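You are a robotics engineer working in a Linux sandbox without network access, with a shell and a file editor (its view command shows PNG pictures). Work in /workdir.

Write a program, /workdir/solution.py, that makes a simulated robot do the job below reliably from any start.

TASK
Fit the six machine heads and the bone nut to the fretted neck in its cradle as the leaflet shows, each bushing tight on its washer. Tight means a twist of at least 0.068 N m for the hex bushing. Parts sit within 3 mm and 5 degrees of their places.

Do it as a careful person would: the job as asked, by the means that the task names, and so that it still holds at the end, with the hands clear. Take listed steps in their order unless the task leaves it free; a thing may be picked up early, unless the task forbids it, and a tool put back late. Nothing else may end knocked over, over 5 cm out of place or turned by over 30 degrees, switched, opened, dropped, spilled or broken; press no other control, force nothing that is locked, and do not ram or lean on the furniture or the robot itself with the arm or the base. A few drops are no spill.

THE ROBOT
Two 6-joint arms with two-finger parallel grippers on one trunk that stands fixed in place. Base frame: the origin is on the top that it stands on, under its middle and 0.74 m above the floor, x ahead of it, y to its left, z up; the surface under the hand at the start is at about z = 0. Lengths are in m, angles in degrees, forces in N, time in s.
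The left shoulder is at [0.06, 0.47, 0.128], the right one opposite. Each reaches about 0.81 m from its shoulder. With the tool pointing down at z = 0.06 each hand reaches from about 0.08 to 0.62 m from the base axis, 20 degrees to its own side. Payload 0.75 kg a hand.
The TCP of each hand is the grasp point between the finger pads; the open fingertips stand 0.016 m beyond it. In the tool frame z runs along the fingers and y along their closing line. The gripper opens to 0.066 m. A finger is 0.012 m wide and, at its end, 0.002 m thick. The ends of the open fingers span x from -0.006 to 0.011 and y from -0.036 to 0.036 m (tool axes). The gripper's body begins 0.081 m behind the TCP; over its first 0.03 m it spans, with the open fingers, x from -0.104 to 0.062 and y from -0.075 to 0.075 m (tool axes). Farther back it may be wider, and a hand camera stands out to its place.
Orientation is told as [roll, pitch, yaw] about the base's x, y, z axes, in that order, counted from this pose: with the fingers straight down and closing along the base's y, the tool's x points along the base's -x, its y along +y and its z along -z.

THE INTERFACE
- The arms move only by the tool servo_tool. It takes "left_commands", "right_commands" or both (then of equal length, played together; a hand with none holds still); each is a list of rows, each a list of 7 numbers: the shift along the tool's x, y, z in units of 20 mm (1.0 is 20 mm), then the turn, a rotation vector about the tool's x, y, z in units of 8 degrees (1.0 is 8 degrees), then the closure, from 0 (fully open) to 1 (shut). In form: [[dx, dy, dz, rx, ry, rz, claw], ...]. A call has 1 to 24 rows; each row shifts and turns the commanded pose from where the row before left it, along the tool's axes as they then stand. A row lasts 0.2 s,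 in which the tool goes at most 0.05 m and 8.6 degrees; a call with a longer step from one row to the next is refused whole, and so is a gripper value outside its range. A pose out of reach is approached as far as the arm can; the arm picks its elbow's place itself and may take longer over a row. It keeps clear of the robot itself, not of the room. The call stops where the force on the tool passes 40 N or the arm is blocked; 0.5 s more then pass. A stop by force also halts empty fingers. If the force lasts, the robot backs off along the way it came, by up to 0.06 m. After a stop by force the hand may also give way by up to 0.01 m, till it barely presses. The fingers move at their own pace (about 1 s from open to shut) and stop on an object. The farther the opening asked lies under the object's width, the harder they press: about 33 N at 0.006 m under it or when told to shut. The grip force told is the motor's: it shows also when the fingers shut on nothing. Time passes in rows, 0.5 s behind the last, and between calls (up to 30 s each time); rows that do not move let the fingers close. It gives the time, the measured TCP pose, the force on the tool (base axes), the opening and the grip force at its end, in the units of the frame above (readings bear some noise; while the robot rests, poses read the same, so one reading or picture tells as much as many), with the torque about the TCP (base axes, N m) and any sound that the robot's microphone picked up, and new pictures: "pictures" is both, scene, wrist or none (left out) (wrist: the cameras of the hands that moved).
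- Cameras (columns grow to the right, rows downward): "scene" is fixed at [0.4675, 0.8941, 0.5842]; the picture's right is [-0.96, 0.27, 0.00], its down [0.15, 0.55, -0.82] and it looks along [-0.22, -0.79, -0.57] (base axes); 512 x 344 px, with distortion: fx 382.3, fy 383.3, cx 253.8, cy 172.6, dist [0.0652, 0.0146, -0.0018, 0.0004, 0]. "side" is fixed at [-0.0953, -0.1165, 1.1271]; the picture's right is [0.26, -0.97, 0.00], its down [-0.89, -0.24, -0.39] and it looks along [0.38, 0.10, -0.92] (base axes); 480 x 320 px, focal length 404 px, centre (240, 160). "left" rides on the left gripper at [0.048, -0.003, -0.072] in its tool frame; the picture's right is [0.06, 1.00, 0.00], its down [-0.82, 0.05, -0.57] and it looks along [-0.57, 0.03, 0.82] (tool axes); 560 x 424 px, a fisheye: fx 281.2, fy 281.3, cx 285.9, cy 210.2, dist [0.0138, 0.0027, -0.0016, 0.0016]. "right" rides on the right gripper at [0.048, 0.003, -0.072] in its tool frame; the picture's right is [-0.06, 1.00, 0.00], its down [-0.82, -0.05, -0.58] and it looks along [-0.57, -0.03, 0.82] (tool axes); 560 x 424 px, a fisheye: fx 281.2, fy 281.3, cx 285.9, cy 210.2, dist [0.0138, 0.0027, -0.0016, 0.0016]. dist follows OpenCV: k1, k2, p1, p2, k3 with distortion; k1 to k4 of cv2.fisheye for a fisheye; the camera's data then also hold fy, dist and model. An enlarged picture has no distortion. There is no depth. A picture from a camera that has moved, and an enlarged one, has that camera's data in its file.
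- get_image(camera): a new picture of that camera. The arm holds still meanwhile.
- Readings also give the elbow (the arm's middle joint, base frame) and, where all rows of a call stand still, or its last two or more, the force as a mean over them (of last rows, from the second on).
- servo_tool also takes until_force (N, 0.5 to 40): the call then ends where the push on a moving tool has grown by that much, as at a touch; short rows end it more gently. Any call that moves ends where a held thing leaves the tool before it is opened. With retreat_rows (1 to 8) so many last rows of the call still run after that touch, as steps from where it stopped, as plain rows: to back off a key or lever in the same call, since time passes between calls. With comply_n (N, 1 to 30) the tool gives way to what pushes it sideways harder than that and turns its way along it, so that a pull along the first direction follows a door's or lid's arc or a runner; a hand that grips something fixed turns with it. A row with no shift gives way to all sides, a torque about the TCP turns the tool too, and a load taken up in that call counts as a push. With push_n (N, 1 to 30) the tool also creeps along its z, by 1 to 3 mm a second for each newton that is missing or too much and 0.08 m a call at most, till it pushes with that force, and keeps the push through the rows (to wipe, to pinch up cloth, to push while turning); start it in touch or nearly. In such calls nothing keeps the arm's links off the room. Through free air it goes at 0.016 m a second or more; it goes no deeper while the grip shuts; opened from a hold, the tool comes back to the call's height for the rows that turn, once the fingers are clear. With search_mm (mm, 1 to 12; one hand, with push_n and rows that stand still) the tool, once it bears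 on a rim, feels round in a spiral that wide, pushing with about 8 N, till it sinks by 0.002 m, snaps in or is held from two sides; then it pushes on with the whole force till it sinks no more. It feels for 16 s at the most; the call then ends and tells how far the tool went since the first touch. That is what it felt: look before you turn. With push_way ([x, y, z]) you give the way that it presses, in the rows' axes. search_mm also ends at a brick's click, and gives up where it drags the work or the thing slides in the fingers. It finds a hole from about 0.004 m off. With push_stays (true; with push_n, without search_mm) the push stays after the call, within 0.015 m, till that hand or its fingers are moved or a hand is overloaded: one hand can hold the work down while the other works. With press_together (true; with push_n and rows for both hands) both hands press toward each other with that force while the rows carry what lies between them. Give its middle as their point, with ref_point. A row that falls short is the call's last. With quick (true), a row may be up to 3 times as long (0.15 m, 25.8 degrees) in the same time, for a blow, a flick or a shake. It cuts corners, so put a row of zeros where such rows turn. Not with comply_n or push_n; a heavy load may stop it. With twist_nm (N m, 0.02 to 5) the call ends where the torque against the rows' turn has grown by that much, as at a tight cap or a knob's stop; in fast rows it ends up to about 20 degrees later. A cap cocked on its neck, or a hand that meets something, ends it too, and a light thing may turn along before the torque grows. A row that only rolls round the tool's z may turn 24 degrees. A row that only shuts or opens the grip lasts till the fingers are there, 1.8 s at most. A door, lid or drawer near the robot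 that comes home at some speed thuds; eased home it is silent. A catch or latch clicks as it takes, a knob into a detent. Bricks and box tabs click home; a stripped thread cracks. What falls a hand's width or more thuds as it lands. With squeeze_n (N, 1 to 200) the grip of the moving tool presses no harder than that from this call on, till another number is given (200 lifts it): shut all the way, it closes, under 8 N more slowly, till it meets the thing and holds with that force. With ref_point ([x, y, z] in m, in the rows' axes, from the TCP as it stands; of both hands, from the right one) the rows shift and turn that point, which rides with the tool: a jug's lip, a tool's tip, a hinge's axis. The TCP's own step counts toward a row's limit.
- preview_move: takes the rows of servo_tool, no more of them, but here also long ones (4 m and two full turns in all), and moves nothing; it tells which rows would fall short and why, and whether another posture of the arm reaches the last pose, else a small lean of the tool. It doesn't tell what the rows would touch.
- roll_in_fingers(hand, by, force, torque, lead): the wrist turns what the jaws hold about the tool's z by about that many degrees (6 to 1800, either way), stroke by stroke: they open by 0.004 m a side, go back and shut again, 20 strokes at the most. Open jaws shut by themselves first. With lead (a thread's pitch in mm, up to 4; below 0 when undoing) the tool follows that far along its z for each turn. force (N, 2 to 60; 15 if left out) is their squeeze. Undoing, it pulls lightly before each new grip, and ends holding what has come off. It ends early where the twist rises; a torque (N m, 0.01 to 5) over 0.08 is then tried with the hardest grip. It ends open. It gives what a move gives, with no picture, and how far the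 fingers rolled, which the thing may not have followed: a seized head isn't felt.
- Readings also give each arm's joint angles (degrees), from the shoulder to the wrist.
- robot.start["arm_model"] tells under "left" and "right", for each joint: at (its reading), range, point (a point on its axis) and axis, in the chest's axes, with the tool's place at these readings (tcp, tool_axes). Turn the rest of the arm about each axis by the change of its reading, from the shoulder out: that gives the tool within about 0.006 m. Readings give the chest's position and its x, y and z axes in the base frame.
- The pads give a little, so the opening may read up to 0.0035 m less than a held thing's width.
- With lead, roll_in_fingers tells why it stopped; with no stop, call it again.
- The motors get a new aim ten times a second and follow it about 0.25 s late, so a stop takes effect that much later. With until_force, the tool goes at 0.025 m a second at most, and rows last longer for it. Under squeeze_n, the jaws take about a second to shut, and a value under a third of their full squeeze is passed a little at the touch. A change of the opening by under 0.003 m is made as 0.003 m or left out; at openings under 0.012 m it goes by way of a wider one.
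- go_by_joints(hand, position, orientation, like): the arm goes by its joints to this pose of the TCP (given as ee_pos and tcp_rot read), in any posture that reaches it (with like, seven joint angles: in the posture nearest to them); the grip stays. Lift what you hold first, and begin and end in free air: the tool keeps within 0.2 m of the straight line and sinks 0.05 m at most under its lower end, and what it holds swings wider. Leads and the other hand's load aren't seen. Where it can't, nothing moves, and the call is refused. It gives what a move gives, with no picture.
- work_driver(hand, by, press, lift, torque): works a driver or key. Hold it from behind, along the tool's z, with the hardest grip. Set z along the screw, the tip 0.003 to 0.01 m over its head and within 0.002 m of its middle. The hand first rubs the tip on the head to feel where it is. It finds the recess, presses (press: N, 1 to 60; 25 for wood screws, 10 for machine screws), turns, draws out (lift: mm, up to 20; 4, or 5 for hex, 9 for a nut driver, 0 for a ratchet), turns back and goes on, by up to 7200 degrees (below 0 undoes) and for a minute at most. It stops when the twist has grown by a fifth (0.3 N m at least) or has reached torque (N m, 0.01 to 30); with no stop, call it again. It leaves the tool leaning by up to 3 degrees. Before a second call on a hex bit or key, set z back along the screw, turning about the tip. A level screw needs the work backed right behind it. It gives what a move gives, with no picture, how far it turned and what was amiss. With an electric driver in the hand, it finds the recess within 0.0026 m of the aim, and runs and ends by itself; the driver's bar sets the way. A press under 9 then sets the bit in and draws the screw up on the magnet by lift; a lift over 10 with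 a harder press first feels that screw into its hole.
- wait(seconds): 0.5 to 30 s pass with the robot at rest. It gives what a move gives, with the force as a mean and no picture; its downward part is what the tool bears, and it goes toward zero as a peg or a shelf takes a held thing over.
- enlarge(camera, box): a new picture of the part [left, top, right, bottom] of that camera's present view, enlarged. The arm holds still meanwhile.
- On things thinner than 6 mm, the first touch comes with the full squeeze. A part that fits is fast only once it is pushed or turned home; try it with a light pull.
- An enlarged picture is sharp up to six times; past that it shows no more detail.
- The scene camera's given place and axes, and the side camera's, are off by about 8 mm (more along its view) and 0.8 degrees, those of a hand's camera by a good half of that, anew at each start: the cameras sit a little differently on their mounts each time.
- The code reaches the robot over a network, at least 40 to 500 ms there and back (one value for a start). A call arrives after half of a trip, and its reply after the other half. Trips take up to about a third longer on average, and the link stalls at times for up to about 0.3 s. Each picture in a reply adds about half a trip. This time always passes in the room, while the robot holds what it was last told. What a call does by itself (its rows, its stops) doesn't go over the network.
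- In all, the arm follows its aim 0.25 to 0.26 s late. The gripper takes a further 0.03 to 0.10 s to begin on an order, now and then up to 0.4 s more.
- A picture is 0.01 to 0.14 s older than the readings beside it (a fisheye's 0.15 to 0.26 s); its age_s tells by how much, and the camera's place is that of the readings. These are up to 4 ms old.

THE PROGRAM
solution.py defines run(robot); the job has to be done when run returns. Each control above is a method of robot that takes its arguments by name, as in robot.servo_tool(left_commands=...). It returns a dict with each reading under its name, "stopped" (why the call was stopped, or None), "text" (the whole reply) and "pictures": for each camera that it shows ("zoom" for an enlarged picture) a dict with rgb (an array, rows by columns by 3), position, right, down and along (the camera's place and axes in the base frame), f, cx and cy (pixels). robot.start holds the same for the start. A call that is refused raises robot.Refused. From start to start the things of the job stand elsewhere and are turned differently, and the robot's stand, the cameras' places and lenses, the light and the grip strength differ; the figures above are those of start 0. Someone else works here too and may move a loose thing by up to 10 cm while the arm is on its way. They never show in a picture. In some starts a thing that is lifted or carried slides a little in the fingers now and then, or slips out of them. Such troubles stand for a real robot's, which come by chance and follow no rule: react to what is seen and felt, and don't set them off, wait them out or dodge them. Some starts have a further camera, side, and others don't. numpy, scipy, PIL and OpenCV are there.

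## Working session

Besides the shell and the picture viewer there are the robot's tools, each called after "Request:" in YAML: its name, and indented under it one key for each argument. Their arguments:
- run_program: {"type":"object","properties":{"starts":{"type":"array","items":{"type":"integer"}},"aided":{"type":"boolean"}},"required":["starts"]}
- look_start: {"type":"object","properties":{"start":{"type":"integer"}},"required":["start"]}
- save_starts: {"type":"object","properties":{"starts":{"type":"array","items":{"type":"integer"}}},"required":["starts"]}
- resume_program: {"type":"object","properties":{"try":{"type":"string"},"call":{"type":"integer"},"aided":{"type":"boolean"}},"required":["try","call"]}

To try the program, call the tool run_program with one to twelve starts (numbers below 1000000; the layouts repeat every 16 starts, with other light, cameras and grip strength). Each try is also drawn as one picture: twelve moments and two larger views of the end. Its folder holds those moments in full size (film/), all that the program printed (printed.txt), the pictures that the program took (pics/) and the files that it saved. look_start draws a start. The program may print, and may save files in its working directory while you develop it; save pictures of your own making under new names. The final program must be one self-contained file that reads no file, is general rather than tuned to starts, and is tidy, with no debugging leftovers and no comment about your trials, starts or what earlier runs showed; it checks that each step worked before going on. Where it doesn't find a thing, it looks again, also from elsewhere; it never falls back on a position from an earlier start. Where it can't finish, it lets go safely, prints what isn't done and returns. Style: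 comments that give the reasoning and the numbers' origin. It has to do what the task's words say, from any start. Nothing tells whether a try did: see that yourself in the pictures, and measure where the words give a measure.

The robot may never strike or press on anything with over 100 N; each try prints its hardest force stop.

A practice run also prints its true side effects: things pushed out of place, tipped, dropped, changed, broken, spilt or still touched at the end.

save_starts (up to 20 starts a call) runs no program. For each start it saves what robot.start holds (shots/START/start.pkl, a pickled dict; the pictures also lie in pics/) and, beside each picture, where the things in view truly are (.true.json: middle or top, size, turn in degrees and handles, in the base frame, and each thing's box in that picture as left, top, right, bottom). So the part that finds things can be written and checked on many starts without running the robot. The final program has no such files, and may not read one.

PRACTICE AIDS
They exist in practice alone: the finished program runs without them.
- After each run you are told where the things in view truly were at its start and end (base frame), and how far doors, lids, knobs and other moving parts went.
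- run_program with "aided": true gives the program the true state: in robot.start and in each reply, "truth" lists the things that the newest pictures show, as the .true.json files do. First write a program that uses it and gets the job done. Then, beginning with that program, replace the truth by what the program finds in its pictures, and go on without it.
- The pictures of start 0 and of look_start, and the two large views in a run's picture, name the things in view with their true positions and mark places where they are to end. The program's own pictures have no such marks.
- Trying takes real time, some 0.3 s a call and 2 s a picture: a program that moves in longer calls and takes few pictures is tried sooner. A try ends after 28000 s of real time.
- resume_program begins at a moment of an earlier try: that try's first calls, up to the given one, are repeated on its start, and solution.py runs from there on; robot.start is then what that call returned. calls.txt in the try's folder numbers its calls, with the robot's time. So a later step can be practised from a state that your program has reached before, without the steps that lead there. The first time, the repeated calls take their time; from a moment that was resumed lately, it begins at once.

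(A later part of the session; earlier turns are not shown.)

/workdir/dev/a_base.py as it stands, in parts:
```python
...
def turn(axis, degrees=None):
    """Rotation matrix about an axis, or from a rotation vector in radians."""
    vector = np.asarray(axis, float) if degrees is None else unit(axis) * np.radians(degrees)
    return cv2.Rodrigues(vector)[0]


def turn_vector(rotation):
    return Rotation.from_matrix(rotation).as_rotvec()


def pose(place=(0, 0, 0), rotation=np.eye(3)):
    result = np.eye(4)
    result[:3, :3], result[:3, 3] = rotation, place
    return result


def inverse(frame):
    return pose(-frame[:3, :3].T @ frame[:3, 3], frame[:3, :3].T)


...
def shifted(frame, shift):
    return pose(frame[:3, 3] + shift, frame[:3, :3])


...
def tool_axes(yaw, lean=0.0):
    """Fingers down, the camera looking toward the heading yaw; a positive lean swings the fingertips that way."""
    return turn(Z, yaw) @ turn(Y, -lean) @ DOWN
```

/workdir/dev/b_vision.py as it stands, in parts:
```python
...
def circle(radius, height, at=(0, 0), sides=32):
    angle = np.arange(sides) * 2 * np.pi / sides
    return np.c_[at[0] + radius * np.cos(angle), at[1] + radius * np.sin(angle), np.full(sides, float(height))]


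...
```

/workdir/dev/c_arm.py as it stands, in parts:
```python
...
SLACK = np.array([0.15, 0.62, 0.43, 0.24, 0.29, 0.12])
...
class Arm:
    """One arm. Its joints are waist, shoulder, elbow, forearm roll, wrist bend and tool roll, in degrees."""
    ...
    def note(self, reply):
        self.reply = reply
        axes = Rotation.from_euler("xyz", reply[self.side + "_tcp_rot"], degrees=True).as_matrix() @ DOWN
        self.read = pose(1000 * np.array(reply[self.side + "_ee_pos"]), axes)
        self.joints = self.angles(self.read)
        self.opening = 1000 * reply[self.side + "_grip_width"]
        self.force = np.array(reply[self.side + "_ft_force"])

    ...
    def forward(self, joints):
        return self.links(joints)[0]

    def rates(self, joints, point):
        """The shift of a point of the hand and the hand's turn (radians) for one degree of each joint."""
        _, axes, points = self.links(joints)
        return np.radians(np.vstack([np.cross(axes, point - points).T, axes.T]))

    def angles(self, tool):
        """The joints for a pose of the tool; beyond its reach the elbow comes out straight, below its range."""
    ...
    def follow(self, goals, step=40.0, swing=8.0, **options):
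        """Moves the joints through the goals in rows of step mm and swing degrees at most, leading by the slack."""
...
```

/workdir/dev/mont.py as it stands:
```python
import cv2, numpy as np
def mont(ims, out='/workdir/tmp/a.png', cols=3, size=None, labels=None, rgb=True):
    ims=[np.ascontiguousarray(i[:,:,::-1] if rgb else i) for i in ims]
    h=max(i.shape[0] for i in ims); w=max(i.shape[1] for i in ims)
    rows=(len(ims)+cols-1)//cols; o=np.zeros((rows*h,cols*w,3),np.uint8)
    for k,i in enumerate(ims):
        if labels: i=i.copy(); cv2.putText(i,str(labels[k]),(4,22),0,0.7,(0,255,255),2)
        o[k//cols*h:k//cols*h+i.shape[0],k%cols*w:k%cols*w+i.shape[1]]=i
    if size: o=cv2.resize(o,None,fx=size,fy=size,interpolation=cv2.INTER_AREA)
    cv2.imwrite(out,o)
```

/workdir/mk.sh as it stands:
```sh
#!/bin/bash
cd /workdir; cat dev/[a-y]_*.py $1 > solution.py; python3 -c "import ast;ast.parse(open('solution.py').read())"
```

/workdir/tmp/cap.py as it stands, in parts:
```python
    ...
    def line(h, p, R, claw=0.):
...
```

Request:
run_program:
  starts: [2,3]

```text
start 2: the program ran to its end; ended at 104 s after 100 calls; force stops 0; side effects: none; picture: runs/008_start2/film.png
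truly, at the start (base frame, m): fretted maple neck middle [0.411, -0.222, 0.014], turned -89.0 degrees; slotted bone nut middle [0.281, 0.234, 0.005], turned -89.0 degrees; machine head middle [0.289, 0.284, 0.02], turned 36.0 degrees; dished washer middle [0.436, 0.399, 0.018], turned -82.0 degrees; machine head middle [0.264, 0.417, 0.02], turned 148.0 degrees; dished washer middle [0.441, 0.365, 0.018], turned -82.0 degrees; machine head middle [0.206, 0.201, 0.02], turned 24.0 degrees; dished washer middle [0.446, 0.332, 0.018], turned -82.0 degrees; machine head middle [0.602, 0.393, 0.02], turned 40.0 degrees; dished washer middle [0.451, 0.298, 0.018], turned -82.0 degrees; machine head middle [0.586, 0.17, 0.02], turned -106.0 degrees; dished washer middle [0.456, 0.264, 0.018], turned -82.0 degrees; machine head middle [0.577, 0.248, 0.02], turned 134.0 degrees; dished washer middle [0.46, 0.231, 0.018], turned -82.0 degrees; hex bushing middle [0.559, 0.379, 0.005], turned -36.0 degrees; hex bushing middle [0.517, 0.121, 0.005], turned 93.0 degrees
truly, at the end (base frame, m): fretted maple neck middle [0.411, -0.222, 0.014], turned -89.0 degrees; slotted bone nut middle [0.281, 0.234, 0.005], turned -89.0 degrees; machine head middle [0.289, 0.284, 0.02], turned 36.0 degrees; dished washer middle [0.436, 0.399, 0.018], turned -82.0 degrees; machine head middle [0.264, 0.417, 0.02], turned 148.0 degrees; dished washer middle [0.441, 0.365, 0.018], turned -82.0 degrees; machine head middle [0.206, 0.201, 0.02], turned 24.0 degrees; dished washer middle [0.446, 0.332, 0.018], turned -82.0 degrees; machine head middle [0.602, 0.393, 0.02], turned 40.0 degrees; dished washer middle [0.451, 0.298, 0.018], turned -82.0 degrees; machine head middle [0.586,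 0.17, 0.02], turned -106.0 degrees; dished washer middle [0.456, 0.264, 0.018], turned -82.0 degrees; machine head middle [0.577, 0.248, 0.02], turned 134.0 degrees; dished washer middle [0.46, 0.231, 0.018], turned -82.0 degrees; hex bushing middle [0.559, 0.379, 0.005], turned -36.0 degrees; hex bushing middle [0.517, 0.121, 0.005], turned 93.0 degrees

start 3: the program ran to its end; ended at 136 s after 100 calls; force stops 0; side effects: none; picture: runs/008_start3/film.png
truly, at the start (base frame, m): fretted maple neck middle [0.406, -0.261, 0.014], turned -90.0 degrees; slotted bone nut middle [0.448, 0.128, 0.005], turned -90.0 degrees; machine head middle [0.322, 0.205, 0.02], turned -32.0 degrees; dished washer middle [0.457, 0.355, 0.018], turned -90.0 degrees; machine head middle [0.606, 0.221, 0.02], turned -120.0 degrees; dished washer middle [0.457, 0.321, 0.018], turned -90.0 degrees; machine head middle [0.164, 0.313, 0.02], turned 38.0 degrees; dished washer middle [0.457, 0.287, 0.018], turned -90.0 degrees; machine head middle [0.59, 0.347, 0.02], turned 96.0 degrees; dished washer middle [0.457, 0.253, 0.018], turned -90.0 degrees; machine head middle [0.445, 0.432, 0.02], turned 99.0 degrees; dished washer middle [0.457, 0.219, 0.018], turned -90.0 degrees; machine head middle [0.291, 0.392, 0.02], turned -172.0 degrees; dished washer middle [0.457, 0.185, 0.018], turned -90.0 degrees; hex bushing middle [0.681, 0.378, 0.005], turned -98.0 degrees; hex bushing middle [0.347, 0.317, 0.005], turned 159.0 degrees
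truly, at the end (base frame, m): fretted maple neck middle [0.406, -0.261, 0.014], turned -90.0 degrees; slotted bone nut middle [0.448, 0.128, 0.005], turned -90.0 degrees; machine head middle [0.322, 0.205, 0.02], turned -32.0 degrees; dished washer middle [0.457, 0.355, 0.018], turned -90.0 degrees; machine head middle [0.606, 0.221, 0.02], turned -120.0 degrees; dished washer middle [0.457, 0.321, 0.018], turned -90.0 degrees; machine head middle [0.164, 0.313, 0.02], turned 38.0 degrees; dished washer middle [0.457, 0.287, 0.018], turned -90.0 degrees; machine head middle [0.59, 0.347, 0.02], turned 96.0 degrees; dished washer middle [0.457, 0.253, 0.018], turned -90.0 degrees; machine head middle [0.445, 0.432, 0.02], turned 99.0 degrees; dished washer middle [0.457, 0.219, 0.018], turned -90.0 degrees; machine head middle [0.291, 0.392, 0.02], turned -172.0 degrees; dished washer middle [0.457, 0.185, 0.018], turned -90.0 degrees; hex bushing middle [0.681, 0.378, 0.005], turned -98.0 degrees; hex bushing middle [0.347, 0.317, 0.005], turned 159.0 degrees
```

```bash
cd /workdir; python3 -c "import matplotlib; print(matplotlib.__version__)"; cat > tmp/a.py <<'E'
exec(open('/workdir/dev/dbg.py').read())
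im=np.full((1200,1500,3),255,np.uint8)
for c,(s,h) in enumerate(((2,0),(3,0),(2,1))):
    L=pickle.load(open(f'runs/008_start{s}/log.pkl','rb'))
    A=np.array([e[2][h] for e in L]); Q=np.array([e[3][h] for e in L]); n=90
    for j in range(6):
        sc=[130,55,70,80,80,130][j]
        top=A[:n,j].max()
        for arr,col in ((A,(200,0,0)),(Q,(0,0,220))):
            p=np.c_[c*500+5+np.arange(n)*5.4, j*200+15+(top-arr[:n,j])*sc]
            cv2.polylines(im,[p.astype(np.int32)],False,col,1,cv2.LINE_AA)
            for q in p: cv2.circle(im,tuple(q.astype(int)),1,col,-1)
    print(s,h); print((Q-A)[n:])
cv2.imwrite('tmp/a.png',im)
E
python3 tmp/a.py
```

```text
2 0
[[ 0.47  1.36  0.36  0.27 -0.54  0.46]
 [ 0.43  1.35  0.23  0.03 -0.14  0.58]
 [ 0.51  0.8   0.58  0.14 -0.46  0.53]
 [ 0.27  1.08  0.45  0.21 -0.34  0.25]
 [ 0.28  1.06  0.25  0.32 -0.32  0.36]
 [ 0.5   0.89  0.8   0.23 -0.5   0.48]
 [ 0.5   0.76  0.52  0.26 -0.32  0.69]
 [ 0.44  0.98  0.49  0.29 -0.47  0.5 ]]
3 0
[[ 0.13  0.96  0.03  0.22 -0.57  0.32]
 [ 0.    1.06 -0.05  0.21 -0.37  0.39]
 [-0.07  1.1   0.05  0.19 -0.63  0.32]
 [ 0.12  1.13 -0.16  0.16 -0.23  0.23]
 [-0.11  1.46 -0.16  0.25 -0.34  0.2 ]
 [ 0.12  1.19 -0.03  0.24 -0.6   0.29]
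 [ 0.01  1.38 -0.02  0.23 -0.61  0.31]
 [ 0.08  1.31  0.21  0.37 -0.4   0.32]]
2 1
[[ 0.18 -0.47  0.1   0.17 -0.38  0.05]
 [-0.01 -0.55  0.26  0.29 -0.29 -0.31]
 [ 0.17 -0.08  0.03  0.22 -0.6  -0.09]
 [-0.   -0.33  0.3   0.24 -0.42 -0.19]
 [ 0.18 -0.17  0.12  0.11 -0.78 -0.23]
 [ 0.24 -0.06 -0.06  0.25 -0.55 -0.06]
 [ 0.07 -0.33  0.25  0.06 -0.61 -0.12]
 [ 0.19 -0.68  0.42  0.31 -0.55 -0.02]]Traceback (most recent call last):
  File "<string>", line 1, in <module>
    import matplotlib; print(matplotlib.__version__)
    ^^^^^^^^^^^^^^^^^
ModuleNotFoundError: No module named 'matplotlib'
```

View /workdir/tmp/a.png

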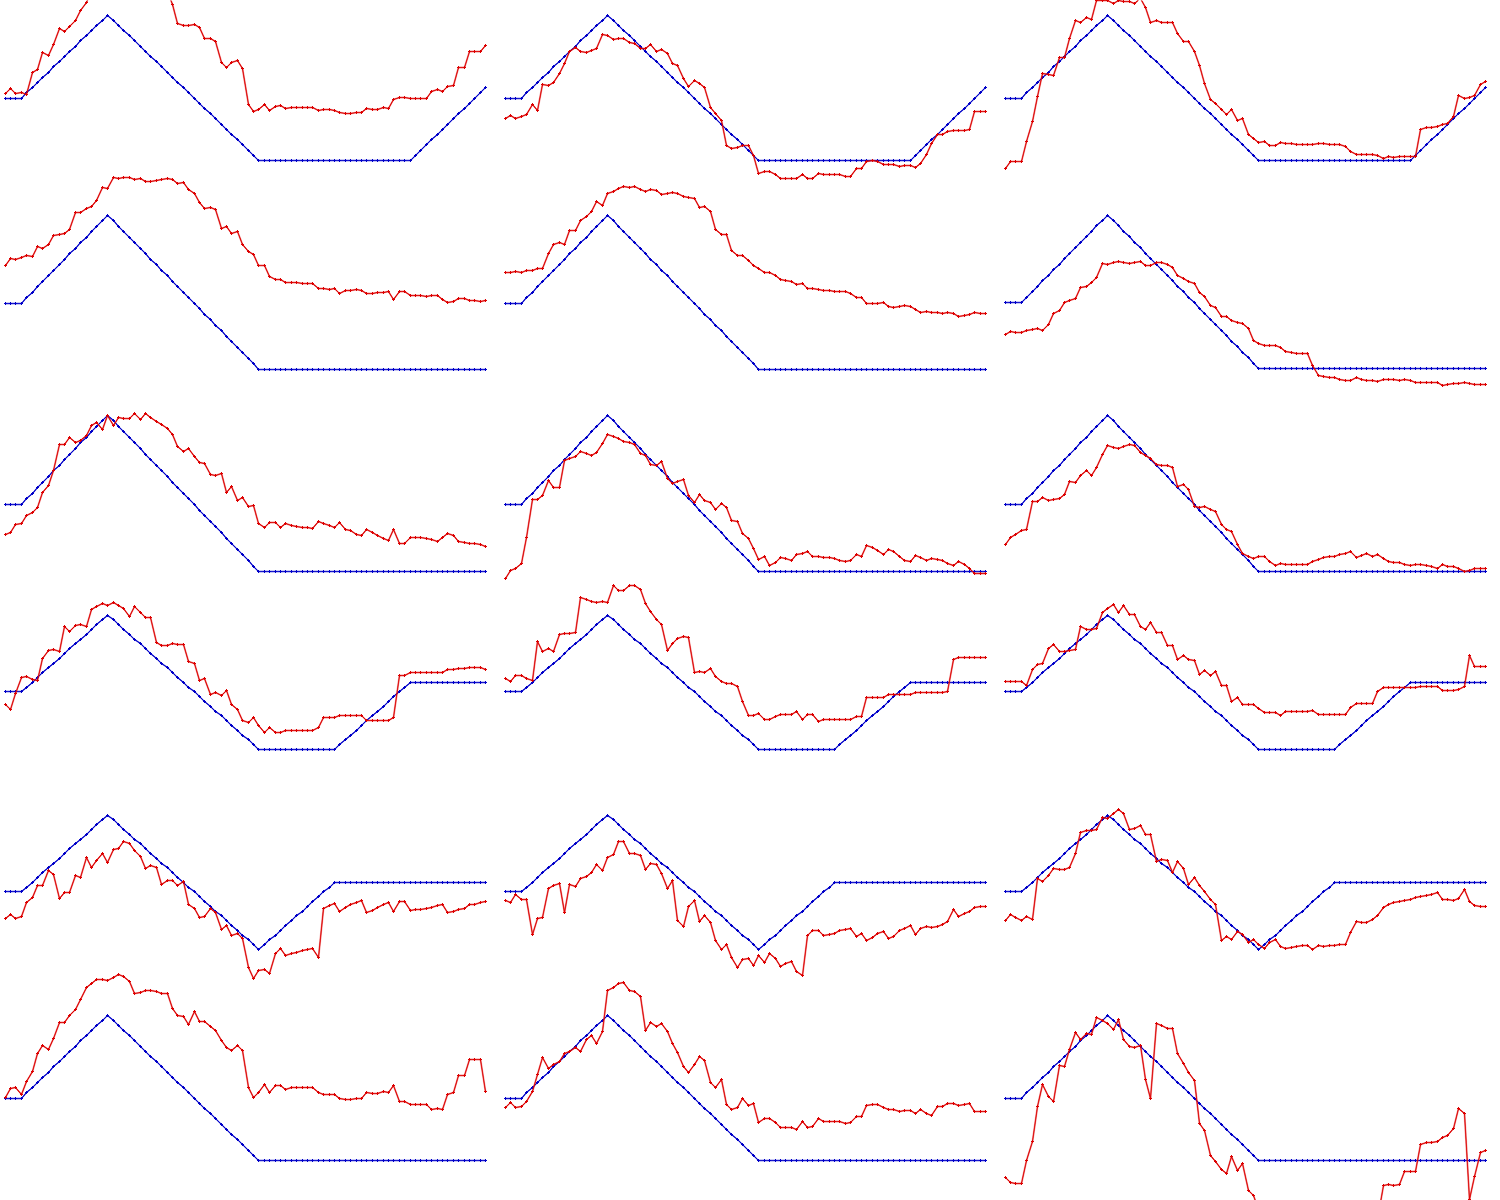

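```bash
cd /workdir; cat > tmp/a.py <<'E'
exec(open('/workdir/dev/dbg.py').read())
class Rb: pass
im=np.full((1200,1500,3),255,np.uint8)
for c,(s,h) in enumerate(((2,0),(3,0),(2,1))):
    r=Rb(); r.start=pickle.load(open(f'shots/{s}/start.pkl','rb')); a=Arm(r,('left','right')[h])
    L=pickle.load(open(f'runs/008_start{s}/log.pkl','rb')); n=90
    Rw=turn(Z,L[0][3][h][0]); T0=a.forward(L[0][2][h])
    f=lambda T:np.r_[Rw.T@(T[:3,3]-T0[:3,3]),Rw.T@np.degrees(turn_vector(T[:3,:3]@T0[:3,:3].T))]
    A=np.array([f(a.forward(e[2][h])) for e in L]); Q=np.array([f(e[4][h]) for e in L]); 
    for j in range(6):
        lo=min(A[:n,j].min(),Q[:n,j].min()); top=max(A[:n,j].max(),Q[:n,j].max()); sc=180/(top-lo)
        for g in np.arange(np.ceil(lo),top,1 if j<3 else .5): cv2.line(im,(c*500,int(j*200+10+(top-g)*sc)),(c*500+490,int(j*200+10+(top-g)*sc)),(235,235,235))
        for arr,col in ((A,(200,0,0)),(Q,(0,0,220))):
            p=np.c_[c*500+5+np.arange(n)*5.4, j*200+10+(top-arr[:n,j])*sc]
            cv2.polylines(im,[p.astype(np.int32)],False,col,1,cv2.LINE_AA)
            for q in p: cv2.circle(im,tuple(q.astype(int)),1,col,-1)
    print(s,h); print((Q-A)[n:].std(0))
    if c==0:
        for i in range(44,76): print(L[i][0],A[i]-A[i-1],Q[i]-Q[i-1],L[i][5][h])
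cv2.imwrite('tmp/a.png',im)
E
python3 tmp/a.py
```

```text
2 0
[0.55 0.68 1.28 0.08 0.16 0.07]
down [ 0.68 -0.52  1.17 -0.06 -0.24  0.02] [ 0.23 -0.96  1.6  -0.13 -0.25  0.01] [ 2.3 -2.1 -4.1]
down [ 0.68 -0.52  1.17 -0.06 -0.24  0.02] [ 2.14 -2.25  1.5   0.   -0.63  0.01] [ 2.2 -4.9 -2.7]
down [ 0.68 -0.52  1.18 -0.06 -0.24  0.02] [ 0.48 -0.18  0.4   0.06 -0.19 -0.  ] [ 0.5 -0.1 -4.3]
down [ 0.67 -0.52  1.18 -0.06 -0.24  0.02] [ 1.15 -0.23  2.8  -0.09 -0.35  0.01] [ 3.7 -4.5 -2. ]
up4 [-0.21  0.    0.01  0.    0.06  0.  ] [ 0.22 -0.02  0.2  -0.09 -0.03  0.01] [ 3.  -4.3 -2.3]
up4 [-0.21  0.    0.01  0.    0.06  0.  ] [ 0.03 -0.14  1.3   0.06 -0.19 -0.  ] [ 3.7 -5.9 -1.3]
up4 [-0.21  0.    0.01  0.    0.06  0.  ] [-0.81  0.02  0.5  -0.06  0.19  0.  ] [ 0.1 -0.9 -2.8]
up4 [-0.21  0.    0.01  0.    0.06  0.  ] [0.14 0.03 0.3  0.   0.   0.  ] [ 0.4  0.7 -2.9]
up4 [-0.21  0.    0.01  0.    0.06  0.  ] [ 0.09 -0.05  0.2   0.03 -0.09 -0.  ] [-0.6  0.1 -3. ]
up4 [-0.21  0.    0.01  0.    0.06  0.  ] [0.05 0.09 0.1  0.   0.   0.  ] [ 1.4 -2.  -0.9]
up4 [-0.21  0.    0.01  0.    0.06  0.  ] [0.  0.  0.1 0.  0.  0. ] [ 3.7 -4.1 -2.5]
up4 [-0.21  0.    0.01  0.    0.06  0.  ] [0.  0.  0.1 0.  0.  0. ] [ 3.  -5.1 -1.6]
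up4 [-0.21  0.    0.01  0.    0.06  0.  ] [0.  0.  0.1 0.  0.  0. ] [ 3.2 -5.2 -2.2]
up4 [-0.21  0.    0.01  0.    0.06  0.  ] [0.  0.  0.1 0.  0.  0. ] [ 3.3 -5.8 -0.3]
up4 [-0.21  0.    0.01  0.    0.06  0.  ] [-0.05 -0.09  0.1   0.03 -0.09 -0.  ] [ 3.6 -6.  -1.7]
up4 [-0.21  0.    0.01  0.    0.06  0.  ] [-1.93  0.48  0.4   0.13  0.57 -0.02] [ 0.8 -1.2 -3.3]
up4 [-0.21  0.    0.01  0.    0.06  0.  ] [0.  0.  0.2 0.  0.  0. ] [ 1.2 -1.1 -2.6]
up4 [-0.21  0.    0.01  0.    0.06  0.  ] [ 0.09 -0.05  0.1   0.    0.    0.  ] [ 0.5 -1.  -3.4]
up3 [ 0.    0.2   0.    0.06 -0.   -0.02] [ 0.    0.    0.2   0.03 -0.09 -0.  ] [ 1.6 -0.8 -2.4]
up3 [ 0.    0.2   0.    0.06 -0.   -0.02] [ 0.31 -0.07  0.1   0.    0.    0.  ] [ 2.5 -4.4 -1.5]
up3 [ 0.    0.2   0.    0.06 -0.   -0.02] [0.  0.  0.2 0.  0.  0. ] [-1.4  1.6 -2.5]
up3 [ 0.    0.2   0.    0.06 -0.   -0.02] [0.14 0.03 0.1  0.   0.   0.  ] [ 0.4 -1.9 -1.9]
up3 [ 0.    0.2   0.    0.06 -0.   -0.02] [0.  0.  0.1 0.  0.  0. ] [ 1.  -1.6 -1.3]
up3 [ 0.    0.2   0.    0.06 -0.   -0.02] [ 0.14  0.03  0.1  -0.06 -0.13  0.01] [-0.3 -1.9 -1.2]
up3 [ 0.    0.2   0.    0.06 -0.   -0.02] [ 0.09 -0.05  0.1   0.    0.    0.  ] [ 0.5 -1.6 -1.3]
up3 [ 0.    0.2   0.    0.06 -0.   -0.02] [0.14 0.03 0.1  0.   0.   0.  ] [-1.2  1.2 -1.9]
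up3 [ 0.    0.2   0.    0.06 -0.   -0.02] [0.05 0.09 0.2  0.   0.   0.  ] [-0.5  1.8 -1.3]
up3 [ 0.    0.2   0.    0.06 -0.   -0.02] [ 0.09 -0.05  0.1   0.    0.    0.  ] [-0.3  1.3 -2.3]
up3 [ 0.    0.2   0.    0.06 -0.   -0.02] [-0.3   0.65  0.3   0.03 -0.09 -0.  ] [ 0.2 -1.1 -1.3]
up3 [ 0.    0.2   0.    0.06 -0.   -0.02] [ 0.48  1.93 -0.1   0.5   0.06 -0.03] [ 2.  -2.  -1.1]
up3 [ 0.    0.2   0.    0.06 -0.   -0.02] [0. 0. 0. 0. 0. 0.] [ 0.9 -2.9 -1.1]
up3 [ 0.    0.2   0.    0.06 -0.   -0.02] [ 0.    0.    0.1   0.03 -0.09  0.  ] [ 2.  -1.2 -1.1]
3 0
[0.56 0.7  1.28 0.06 0.22 0.1 ]
2 1
[0.92 0.62 0.91 0.07 0.12 0.09]
```

View /workdir/tmp/a.png

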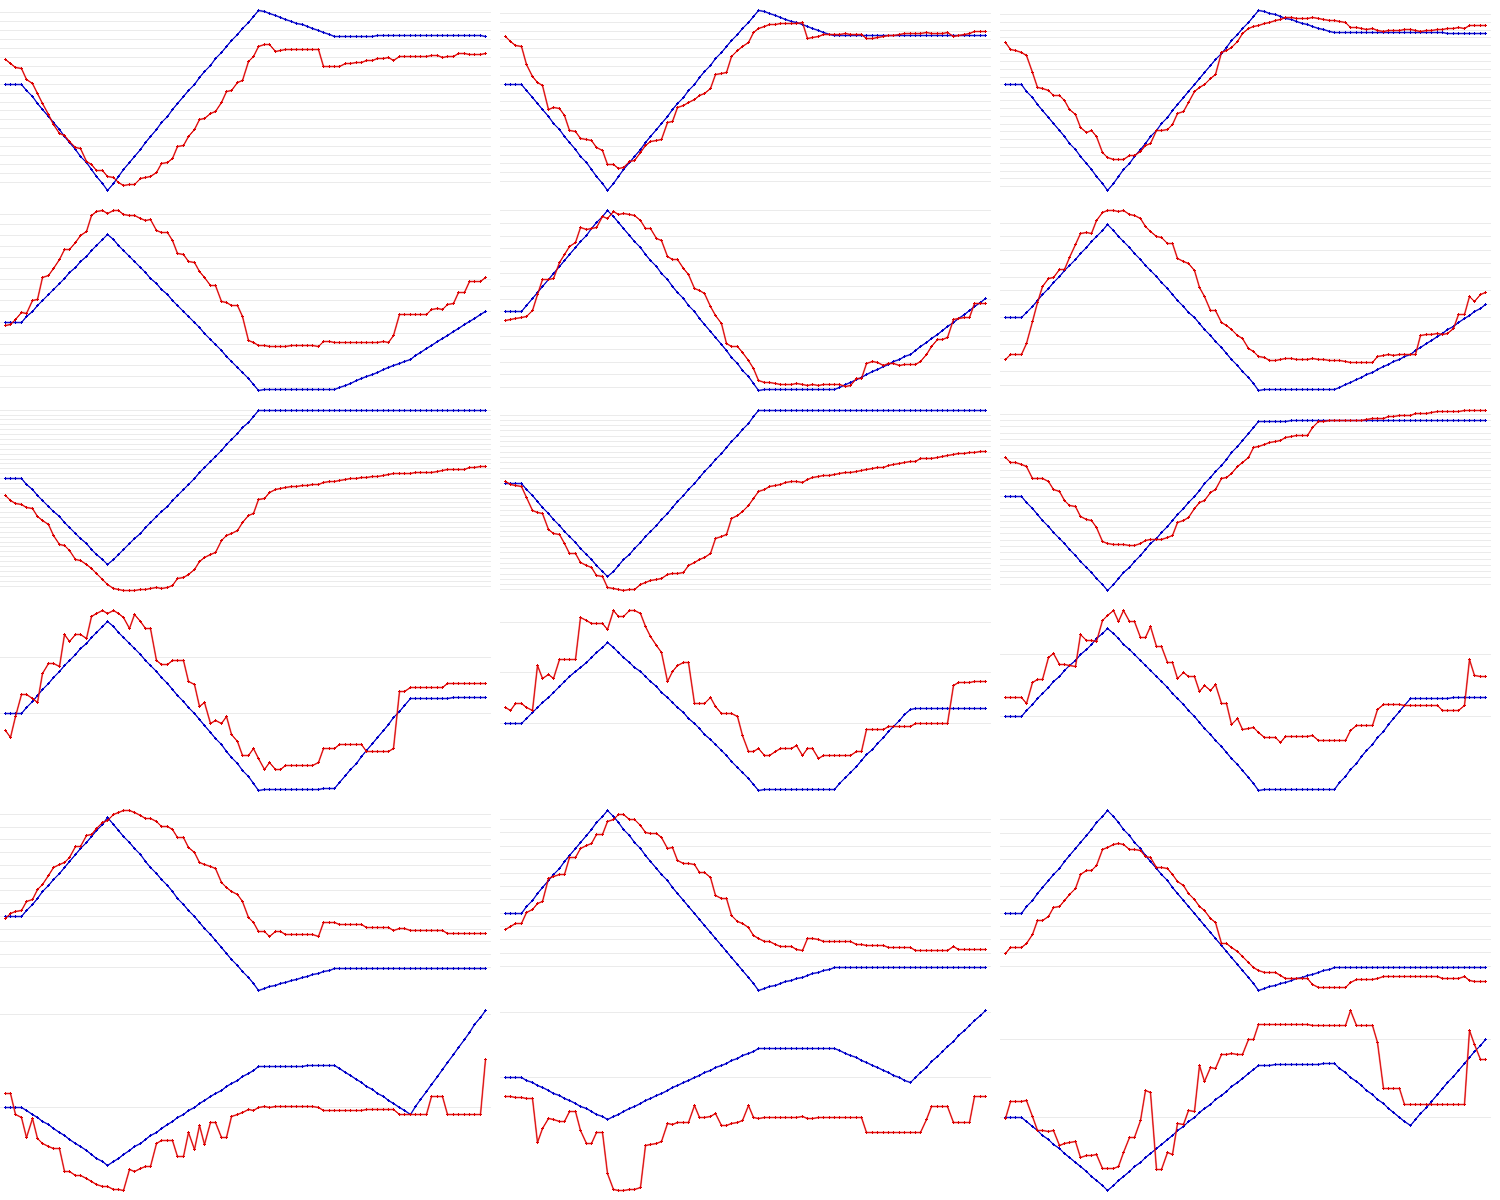

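```bash
cd /workdir; cat > tmp/exp3.py <<'E'

import pickle
def run(robot):
    A={h:Arm(robot,h) for h in ('left','right')}; L,R=A['left'],A['right']; LOG=[]
    base={'left':pose((300,80,100),tool_axes(-40)),'right':pose((330,-200,80),tool_axes(20))}
    for a in (R,L): a.follow([a.angles(base[a.side])])
    def both(paths):
        kw={}
        for a,path in zip((L,R),paths):
            rows=[]; last=a.forward(a.aim)
            for q in path:
                here=a.forward(q); st=inverse(last)@here; rows.append([float(x) for x in [*(st[:3,3]/20),*(np.degrees(turn_vector(st[:3,:3]))/8),0]]); last=here
            kw[a.side+'_commands']=rows; a.aim=np.array(path[-1])
        r=robot.servo_tool(**kw); L.note(r); R.note(r); return r
    rng=np.random.default_rng(int(abs(robot.start['left_ee_pos'][0])*1e4))
    def ctrl(v,a,T,it):
        e=a.angles(T)-a.joints; J=a.rates(a.joints,T[:3,3])[:3]; d=T[:3,3]-a.read[:3,3]
        if v==0:  # plain integral
            return [a.aim+0.8*np.linalg.lstsq(a.rates(a.joints,T[:3,3]),np.r_[d,0,0,0],rcond=None)[0]]
        if v==1:  # waist, shoulder, elbow only with half slack on reversal
            e=np.r_[np.linalg.solve(J[:,:3],d),0,0,0]
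            side=np.where(np.abs(e)*np.linalg.norm(J,axis=0)>0.3,np.sign(e),a.dir); q=a.aim+0.8*e+0.5*SLACK*(side-a.dir)*[1,1,1,0,0,0]; a.dir=side
            return [q]
        if v==2:  # short dither, low gain
            q=a.aim+(0.8 if it==0 else 0.5)*np.linalg.lstsq(a.rates(a.joints,T[:3,3]),np.r_[d,0,0,0],rcond=None)[0]
            return [q+SLACK*m*[1,1,-1,1,1,1] for m in (1.2,-1.0,0.8,-0.6,0.4,0)]
        if v==3:  # plain integral spread over slow rows
            q=0.8*np.linalg.lstsq(a.rates(a.joints,T[:3,3]),np.r_[d,0,0,0],rcond=None)[0]
            return [a.aim+q*k/3 for k in (1,2,3)]
    for trial in range(20):
        v=trial%4
        T={a.side:shifted(base[a.side],rng.uniform(-15,15,3)) for a in (L,R)}
        paths=[]
        for a in (L,R):
            up=a.angles(shifted(T[a.side],[0,0,15])); q=a.angles(T[a.side]); a.dir=np.sign(q-up)
            off=a.aim-a.joints if trial==0 else a.off
            a.off=off*0 
            paths.append([(a.aim+up)/2,up,(up+q)/2,q+0.7*SLACK*a.dir])
        r=both(paths)
        for it in range(8):
            LOG.append((trial,v,it,r['t'],[a.read[:3,3]-T[a.side][:3,3] for a in (L,R)],[(a.aim.copy(),a.joints.copy(),a.force.copy(),r[a.side+'_ft_torque']) for a in (L,R)]))
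            if it==5:
                for a in (L,R): T[a.side]=shifted(T[a.side],[0,0,-3])
            if it<7: r=both([ctrl(v,a,T[a.side],it) for a in (L,R)])
    pickle.dump(LOG,open('log.pkl','wb'))
E
./mk.sh tmp/exp3.py
```

```text
(no output)
```

Request:
run_program:
  starts: [2,3]

```text
start 2: the program ran to its end; ended at 186 s after 162 calls; force stops 0; side effects: none; picture: runs/009_start2/film.png
truly, at the start (base frame, m): fretted maple neck middle [0.411, -0.222, 0.014], turned -89.0 degrees; slotted bone nut middle [0.281, 0.234, 0.005], turned -89.0 degrees; machine head middle [0.289, 0.284, 0.02], turned 36.0 degrees; dished washer middle [0.436, 0.399, 0.018], turned -82.0 degrees; machine head middle [0.264, 0.417, 0.02], turned 148.0 degrees; dished washer middle [0.441, 0.365, 0.018], turned -82.0 degrees; machine head middle [0.206, 0.201, 0.02], turned 24.0 degrees; dished washer middle [0.446, 0.332, 0.018], turned -82.0 degrees; machine head middle [0.602, 0.393, 0.02], turned 40.0 degrees; dished washer middle [0.451, 0.298, 0.018], turned -82.0 degrees; machine head middle [0.586, 0.17, 0.02], turned -106.0 degrees; dished washer middle [0.456, 0.264, 0.018], turned -82.0 degrees; machine head middle [0.577, 0.248, 0.02], turned 134.0 degrees; dished washer middle [0.46, 0.231, 0.018], turned -82.0 degrees; hex bushing middle [0.559, 0.379, 0.005], turned -36.0 degrees; hex bushing middle [0.517, 0.121, 0.005], turned 93.0 degrees
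truly, at the end (base frame, m): fretted maple neck middle [0.411, -0.222, 0.014], turned -89.0 degrees; slotted bone nut middle [0.281, 0.234, 0.005], turned -89.0 degrees; machine head middle [0.289, 0.284, 0.02], turned 36.0 degrees; dished washer middle [0.436, 0.399, 0.018], turned -82.0 degrees; machine head middle [0.264, 0.417, 0.02], turned 148.0 degrees; dished washer middle [0.441, 0.365, 0.018], turned -82.0 degrees; machine head middle [0.206, 0.201, 0.02], turned 24.0 degrees; dished washer middle [0.446, 0.332, 0.018], turned -82.0 degrees; machine head middle [0.602, 0.393, 0.02], turned 40.0 degrees; dished washer middle [0.451, 0.298, 0.018], turned -82.0 degrees; machine head middle [0.586, 0.17, 0.02], turned -106.0 degrees; dished washer middle [0.456, 0.264, 0.018], turned -82.0 degrees; machine head middle [0.577, 0.248, 0.02], turned 134.0 degrees; dished washer middle [0.46, 0.231, 0.018], turned -82.0 degrees; hex bushing middle [0.559, 0.379, 0.005], turned -36.0 degrees; hex bushing middle [0.517, 0.121, 0.005], turned 93.0 degrees

start 3: the program ran to its end; ended at 238 s after 162 calls; force stops 0; side effects: none; picture: runs/009_start3/film.png
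truly, at the start (base frame, m): fretted maple neck middle [0.406, -0.261, 0.014], turned -90.0 degrees; slotted bone nut middle [0.448, 0.128, 0.005], turned -90.0 degrees; machine head middle [0.322, 0.205, 0.02], turned -32.0 degrees; dished washer middle [0.457, 0.355, 0.018], turned -90.0 degrees; machine head middle [0.606, 0.221, 0.02], turned -120.0 degrees; dished washer middle [0.457, 0.321, 0.018], turned -90.0 degrees; machine head middle [0.164, 0.313, 0.02], turned 38.0 degrees; dished washer middle [0.457, 0.287, 0.018], turned -90.0 degrees; machine head middle [0.59, 0.347, 0.02], turned 96.0 degrees; dished washer middle [0.457, 0.253, 0.018], turned -90.0 degrees; machine head middle [0.445, 0.432, 0.02], turned 99.0 degrees; dished washer middle [0.457, 0.219, 0.018], turned -90.0 degrees; machine head middle [0.291, 0.392, 0.02], turned -172.0 degrees; dished washer middle [0.457, 0.185, 0.018], turned -90.0 degrees; hex bushing middle [0.681, 0.378, 0.005], turned -98.0 degrees; hex bushing middle [0.347, 0.317, 0.005], turned 159.0 degrees
truly, at the end (base frame, m): fretted maple neck middle [0.406, -0.261, 0.014], turned -90.0 degrees; slotted bone nut middle [0.448, 0.128, 0.005], turned -90.0 degrees; machine head middle [0.322, 0.205, 0.02], turned -32.0 degrees; dished washer middle [0.457, 0.355, 0.018], turned -90.0 degrees; machine head middle [0.606, 0.221, 0.02], turned -120.0 degrees; dished washer middle [0.457, 0.321, 0.018], turned -90.0 degrees; machine head middle [0.164, 0.313, 0.02], turned 38.0 degrees; dished washer middle [0.457, 0.287, 0.018], turned -90.0 degrees; machine head middle [0.59, 0.347, 0.02], turned 96.0 degrees; dished washer middle [0.457, 0.253, 0.018], turned -90.0 degrees; machine head middle [0.445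, 0.432, 0.02], turned 99.0 degrees; dished washer middle [0.457, 0.219, 0.018], turned -90.0 degrees; machine head middle [0.291, 0.392, 0.02], turned -172.0 degrees; dished washer middle [0.457, 0.185, 0.018], turned -90.0 degrees; hex bushing middle [0.681, 0.378, 0.005], turned -98.0 degrees; hex bushing middle [0.347, 0.317, 0.005], turned 159.0 degrees
```

```bash
cd /workdir; cat > tmp/a.py <<'E'
exec(open('/workdir/dev/dbg.py').read())
class Rb: pass
E=[[[] for _ in range(8)] for _ in range(4)]
for s in (2,3):
    L=pickle.load(open(f'runs/009_start{s}/log.pkl','rb'))
    for tr,v,it,t,e,_ in L: E[v][it]+=e
for v in range(4):
    e=np.array(E[v]); h=np.linalg.norm(e[...,:2],axis=2)
    print(v,'hor med',np.median(h,1),'p90',np.percentile(h,90,axis=1)); print('   z mean',e[...,2].mean(1),'sd',e[...,2].std(1),' best-so-far',np.median(np.minimum.accumulate(h[:6],0),1),np.minimum.accumulate(h[:6],0).max(1)[-1])
r=Rb(); r.start=pickle.load(open(f'shots/3/start.pkl','rb')); a=Arm(r,'left')
D=[];TQ=[]
for tr,v,it,t,e,st in L:
    aim,q,F,M=st[0]; J=a.rates(q,a.forward(q)[:3,3])*180/np.pi
    TQ.append(J[:3].T@F/1000+J[3:].T@np.array(M)); D.append(aim-q)
D=np.array(D);TQ=np.array(TQ)
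for j in range(6):
    p=np.polyfit(D[:,j],TQ[:,j],1); print(j,p,'resid',np.std(TQ[:,j]-np.polyval(p,D[:,j])),'sdT',TQ[:,j].std(),'sdD',D[:,j].std(),'corr',np.corrcoef(D[:,j],TQ[:,j])[0,1])
E
python3 tmp/a.py
```

```text
0 hor med [2.05 2.16 1.3  0.78 0.66 0.75 0.97 1.2 ] p90 [3.62 4.15 2.37 1.48 1.19 0.96 1.7  2.01]
   z mean [-3.91 -4.42 -1.97 -0.49  0.15  0.35  2.7   1.36] sd [5.68 3.77 1.99 1.16 0.9  1.06 1.54 1.31]  best-so-far [2.05 1.93 1.08 0.75 0.61 0.58] 0.9916430600478133
1 hor med [1.71 1.27 0.72 0.68 0.64 0.71 0.62 0.72] p90 [4.53 2.44 1.29 1.14 1.03 1.19 1.06 1.08]
   z mean [-3.81 -3.8  -1.73 -0.72 -0.13  0.04  2.87  2.29] sd [5.57 3.5  1.83 1.26 0.97 0.88 1.28 1.47]  best-so-far [1.71 1.11 0.54 0.43 0.33 0.31] 0.7436965630060633
2 hor med [1.84 2.43 1.33 0.92 0.83 0.59 0.97 0.72] p90 [4.67 3.39 2.18 1.58 1.58 1.13 1.39 1.36]
   z mean [-3.53 -5.98 -3.37 -2.16 -1.33 -0.27  2.22  1.17] sd [5.12 2.39 1.41 1.15 0.65 1.08 0.86 1.03]  best-so-far [1.84 1.52 1.27 0.86 0.61 0.49] 0.9315499044836975
3 hor med [2.31 1.95 0.8  0.75 0.78 0.8  1.23 0.91] p90 [5.   4.01 1.51 1.5  1.27 1.56 2.01 1.65]
   z mean [-4.84 -4.82 -1.57 -0.49  0.25  0.44  2.8   1.08] sd [6.49 3.86 1.55 1.42 1.1  1.26 1.48 1.23]  best-so-far [2.31 1.74 0.79 0.62 0.57 0.52] 0.823446644416438
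0 [-0.43 -0.01] resid 0.23416093863116447 sdT 0.24001580385367824 sdD 0.12312250470960277 corr -0.21952740145764252
1 [-0.78 -0.37] resid 0.7021715453687014 sdT 0.8152456512762771 sdD 0.5328315974900433 corr -0.5080957837941181
2 [-2.69 -0.13] resid 1.0240493540094462 sdT 1.3935462566935106 sdD 0.3518885175523848 corr -0.6782281969109012
3 [0.24 0.09] resid 0.11079174685246414 sdT 0.11246835383389504 sdD 0.08206597279753605 corr 0.17202471804899494
4 [ 0.58 -0.25] resid 0.8050345126983124 sdT 0.8176467009266208 sdD 0.246860813990966 corr 0.17496296794967392
5 [-0.04  0.  ] resid 0.020265686167236712 sdT 0.021707391493728412 sdD 0.1844015860276703 corr -0.35835710551026323
```

```bash
cd /workdir
python3 tmp/geo5.py; python3 tmp/geo1.py | tail -6;  python3 tmp/geo2.py | tail -2; python3 tmp/geo4.py
```

```text
[ 2.77 -2.17 -0.81] [-0.68  0.27  0.4 ] {'a': 5.193, 'k': 0.237, 'k2': 0.227, 'e': 0.061, 'i': 0.074, 'th': 1.881, 'm': 0.387} 0.8685189367823495
left mean [  0.54   0.48   1.64  -0.08   1.07   0.03   0.91  47.43  -2.82 -71.58] 
 sd [3.13 2.83 3.13 0.15 0.2  0.17 0.01 0.24 0.21 0.15] 0.881553982941624
right mean [ -0.32  -0.39  -0.29  -0.     0.87  -0.07   0.86  47.59   2.86 -72.33] 
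 sd [3.25 2.45 4.44 0.25 0.26 0.24 0.07 0.25 0.23 0.21] 0.7231832638284674
hx=11.05(0.01) hy=10.05(0.01) hr=3.27(0.04) h0=-0.02(0.03) c=1.22(0.01) cz=1.28(0.02) cr=4.71(0.01) ch=14.07(0.16) ch2=16.43(0.17) pr=3.03(0.01) w0=32.79(0.18) wr=2.24(0.05) w1=34.99(0.13) w2=37.09(0.16) w3=38.56(0.10) tr=2.01(0.02) top=40.00(0.04) by=-4.10(0.03) bhx=7.04(0.01) bhy=9.05(0.02) br=5.21(0.05) b0=2.92(0.05) b1=8.02(0.04) bc=1.02(0.01) sr=1.75(0.02) sz=4.90(0.04) rms 0.37
hx=11.04(0.01) hy=10.04(0.01) hr=3.28(0.04) h0=-0.02(0.03) c=1.22(0.01) cz=1.28(0.02) cr=4.71(0.01) ch=14.53(0.13) ch2=16.52(0.22) pr=3.03(0.01) w0=32.83(0.19) wr=2.23(0.05) w1=34.97(0.13) w2=37.06(0.17) w3=38.56(0.11) tr=2.01(0.02) top=39.99(0.04) by=-4.08(0.03) bhx=7.04(0.01) bhy=9.05(0.02) br=5.22(0.05) b0=2.92(0.05) b1=8.02(0.04) bc=1.02(0.01) sr=1.78(0.02) sz=4.90(0.04) rms 0.36
[378.35 209.99   2.13] [ 0.15 -0.03 -0.09]
[377.09 208.01   1.57] [ 0.54 -0.21  0.24]
[378.6  215.02   2.32] [-0.72 -0.68  0.13]
[377.88 211.79   1.98] [-0.28 -0.22 -0.05]
nx=39.04(0.02) ny=66.16(0.04) no=-0.06(0.04) nr=3.36(0.16) zb=9.20(0.03) ox=11.69(0.02) oy=10.75(0.02) gy=3.99(0.03) gw=3.73(0.02) cx=51.46(0.02) cy=86.68(0.06) c=-0.15(0.02) cz=0.30(0.03) dep=5.12(0.04) or=2.70(0.06) rms 0.51
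p0=40.14(0.04) p1=40.13(0.03) nx=39.05(0.02) ny=66.34(0.05) no=-0.08(0.04) nr=3.17(0.18) zb=8.78(0.04) ox=11.71(0.02) oy=10.74(0.02) gy=3.99(0.03) gw=3.75(0.02) cx=51.82(0.03) cy=87.02(0.07) c=-0.13(0.02) cz=0.29(0.03) dep=5.14(0.04) or=2.70(0.06) rms 0.44
zt=28.16(0.04) w=20.65(0.01) w2=29.47(0.33) ya=-89.84(0.04) yb=-96.07(0.04) yc=-101.74(0.04) zu=22.54(0.05) zf=24.10(0.06) L=647.79(0.77) fw=1.08(0.02) rms 0.39
[403.57  18.33   1.72]
[403.56  21.83   1.42]
[404.25  21.99   2.11]
[402.26  20.18   2.32]
[409.63  20.24   2.66]
0.859465782386152 [548.72 234.69   7.89] [-0.37 -0.92  0.12] [ 0.43 -0.28 -0.86]
0.8464326856835978 [543.71 234.46   8.39] [-0.34 -0.94  0.1 ] [ 0.41 -0.24 -0.88]
0.5423356739693397 [550.33 229.38   0.09] [-0.92  0.04  0.39] [-0.34 -0.58 -0.74]
h=4.55(0.01) bore=5.23(0.03) r=3.74(0.01) c=0.31(0.03) l=8.39(0.02) b2=3.36(0.04) rms 0.57
rt=6.64(0.01) h=1.50(0.02) ri=4.96(0.01) pt=3.01(0.02) pz=22.73(0.04) sr=5.51(0.02) z0=8.97(0.04) rms 0.44
[array([443.31, 278.15,   1.45]), array([443.74, 275.31,   0.62])]
```

```bash
cd /workdir; cat > tmp/a.py <<'E'
exec(open('/workdir/dev/dbg.py').read())
L,M,P=pickle.load(open('runs/007_start2/log.pkl','rb'))
print([e['tag'] for e in L])
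mont([e['pic']['rgb'] for e in L if e['tag'] in('survey','other')],'tmp/b.png',cols=3,size=0.9)
E
python3 tmp/a.py
```

```text
['fingers', 'fingers', 'survey', 'survey', 'survey', 'survey', 'survey', 'nest', 'nest', 'nest', 'nest', 'nest', 'nest', 'nest', 'nest', 'nest', 'nest', 'nest', 'nest', 'nest', 'nest', 'nest', 'nest', 'other']
```

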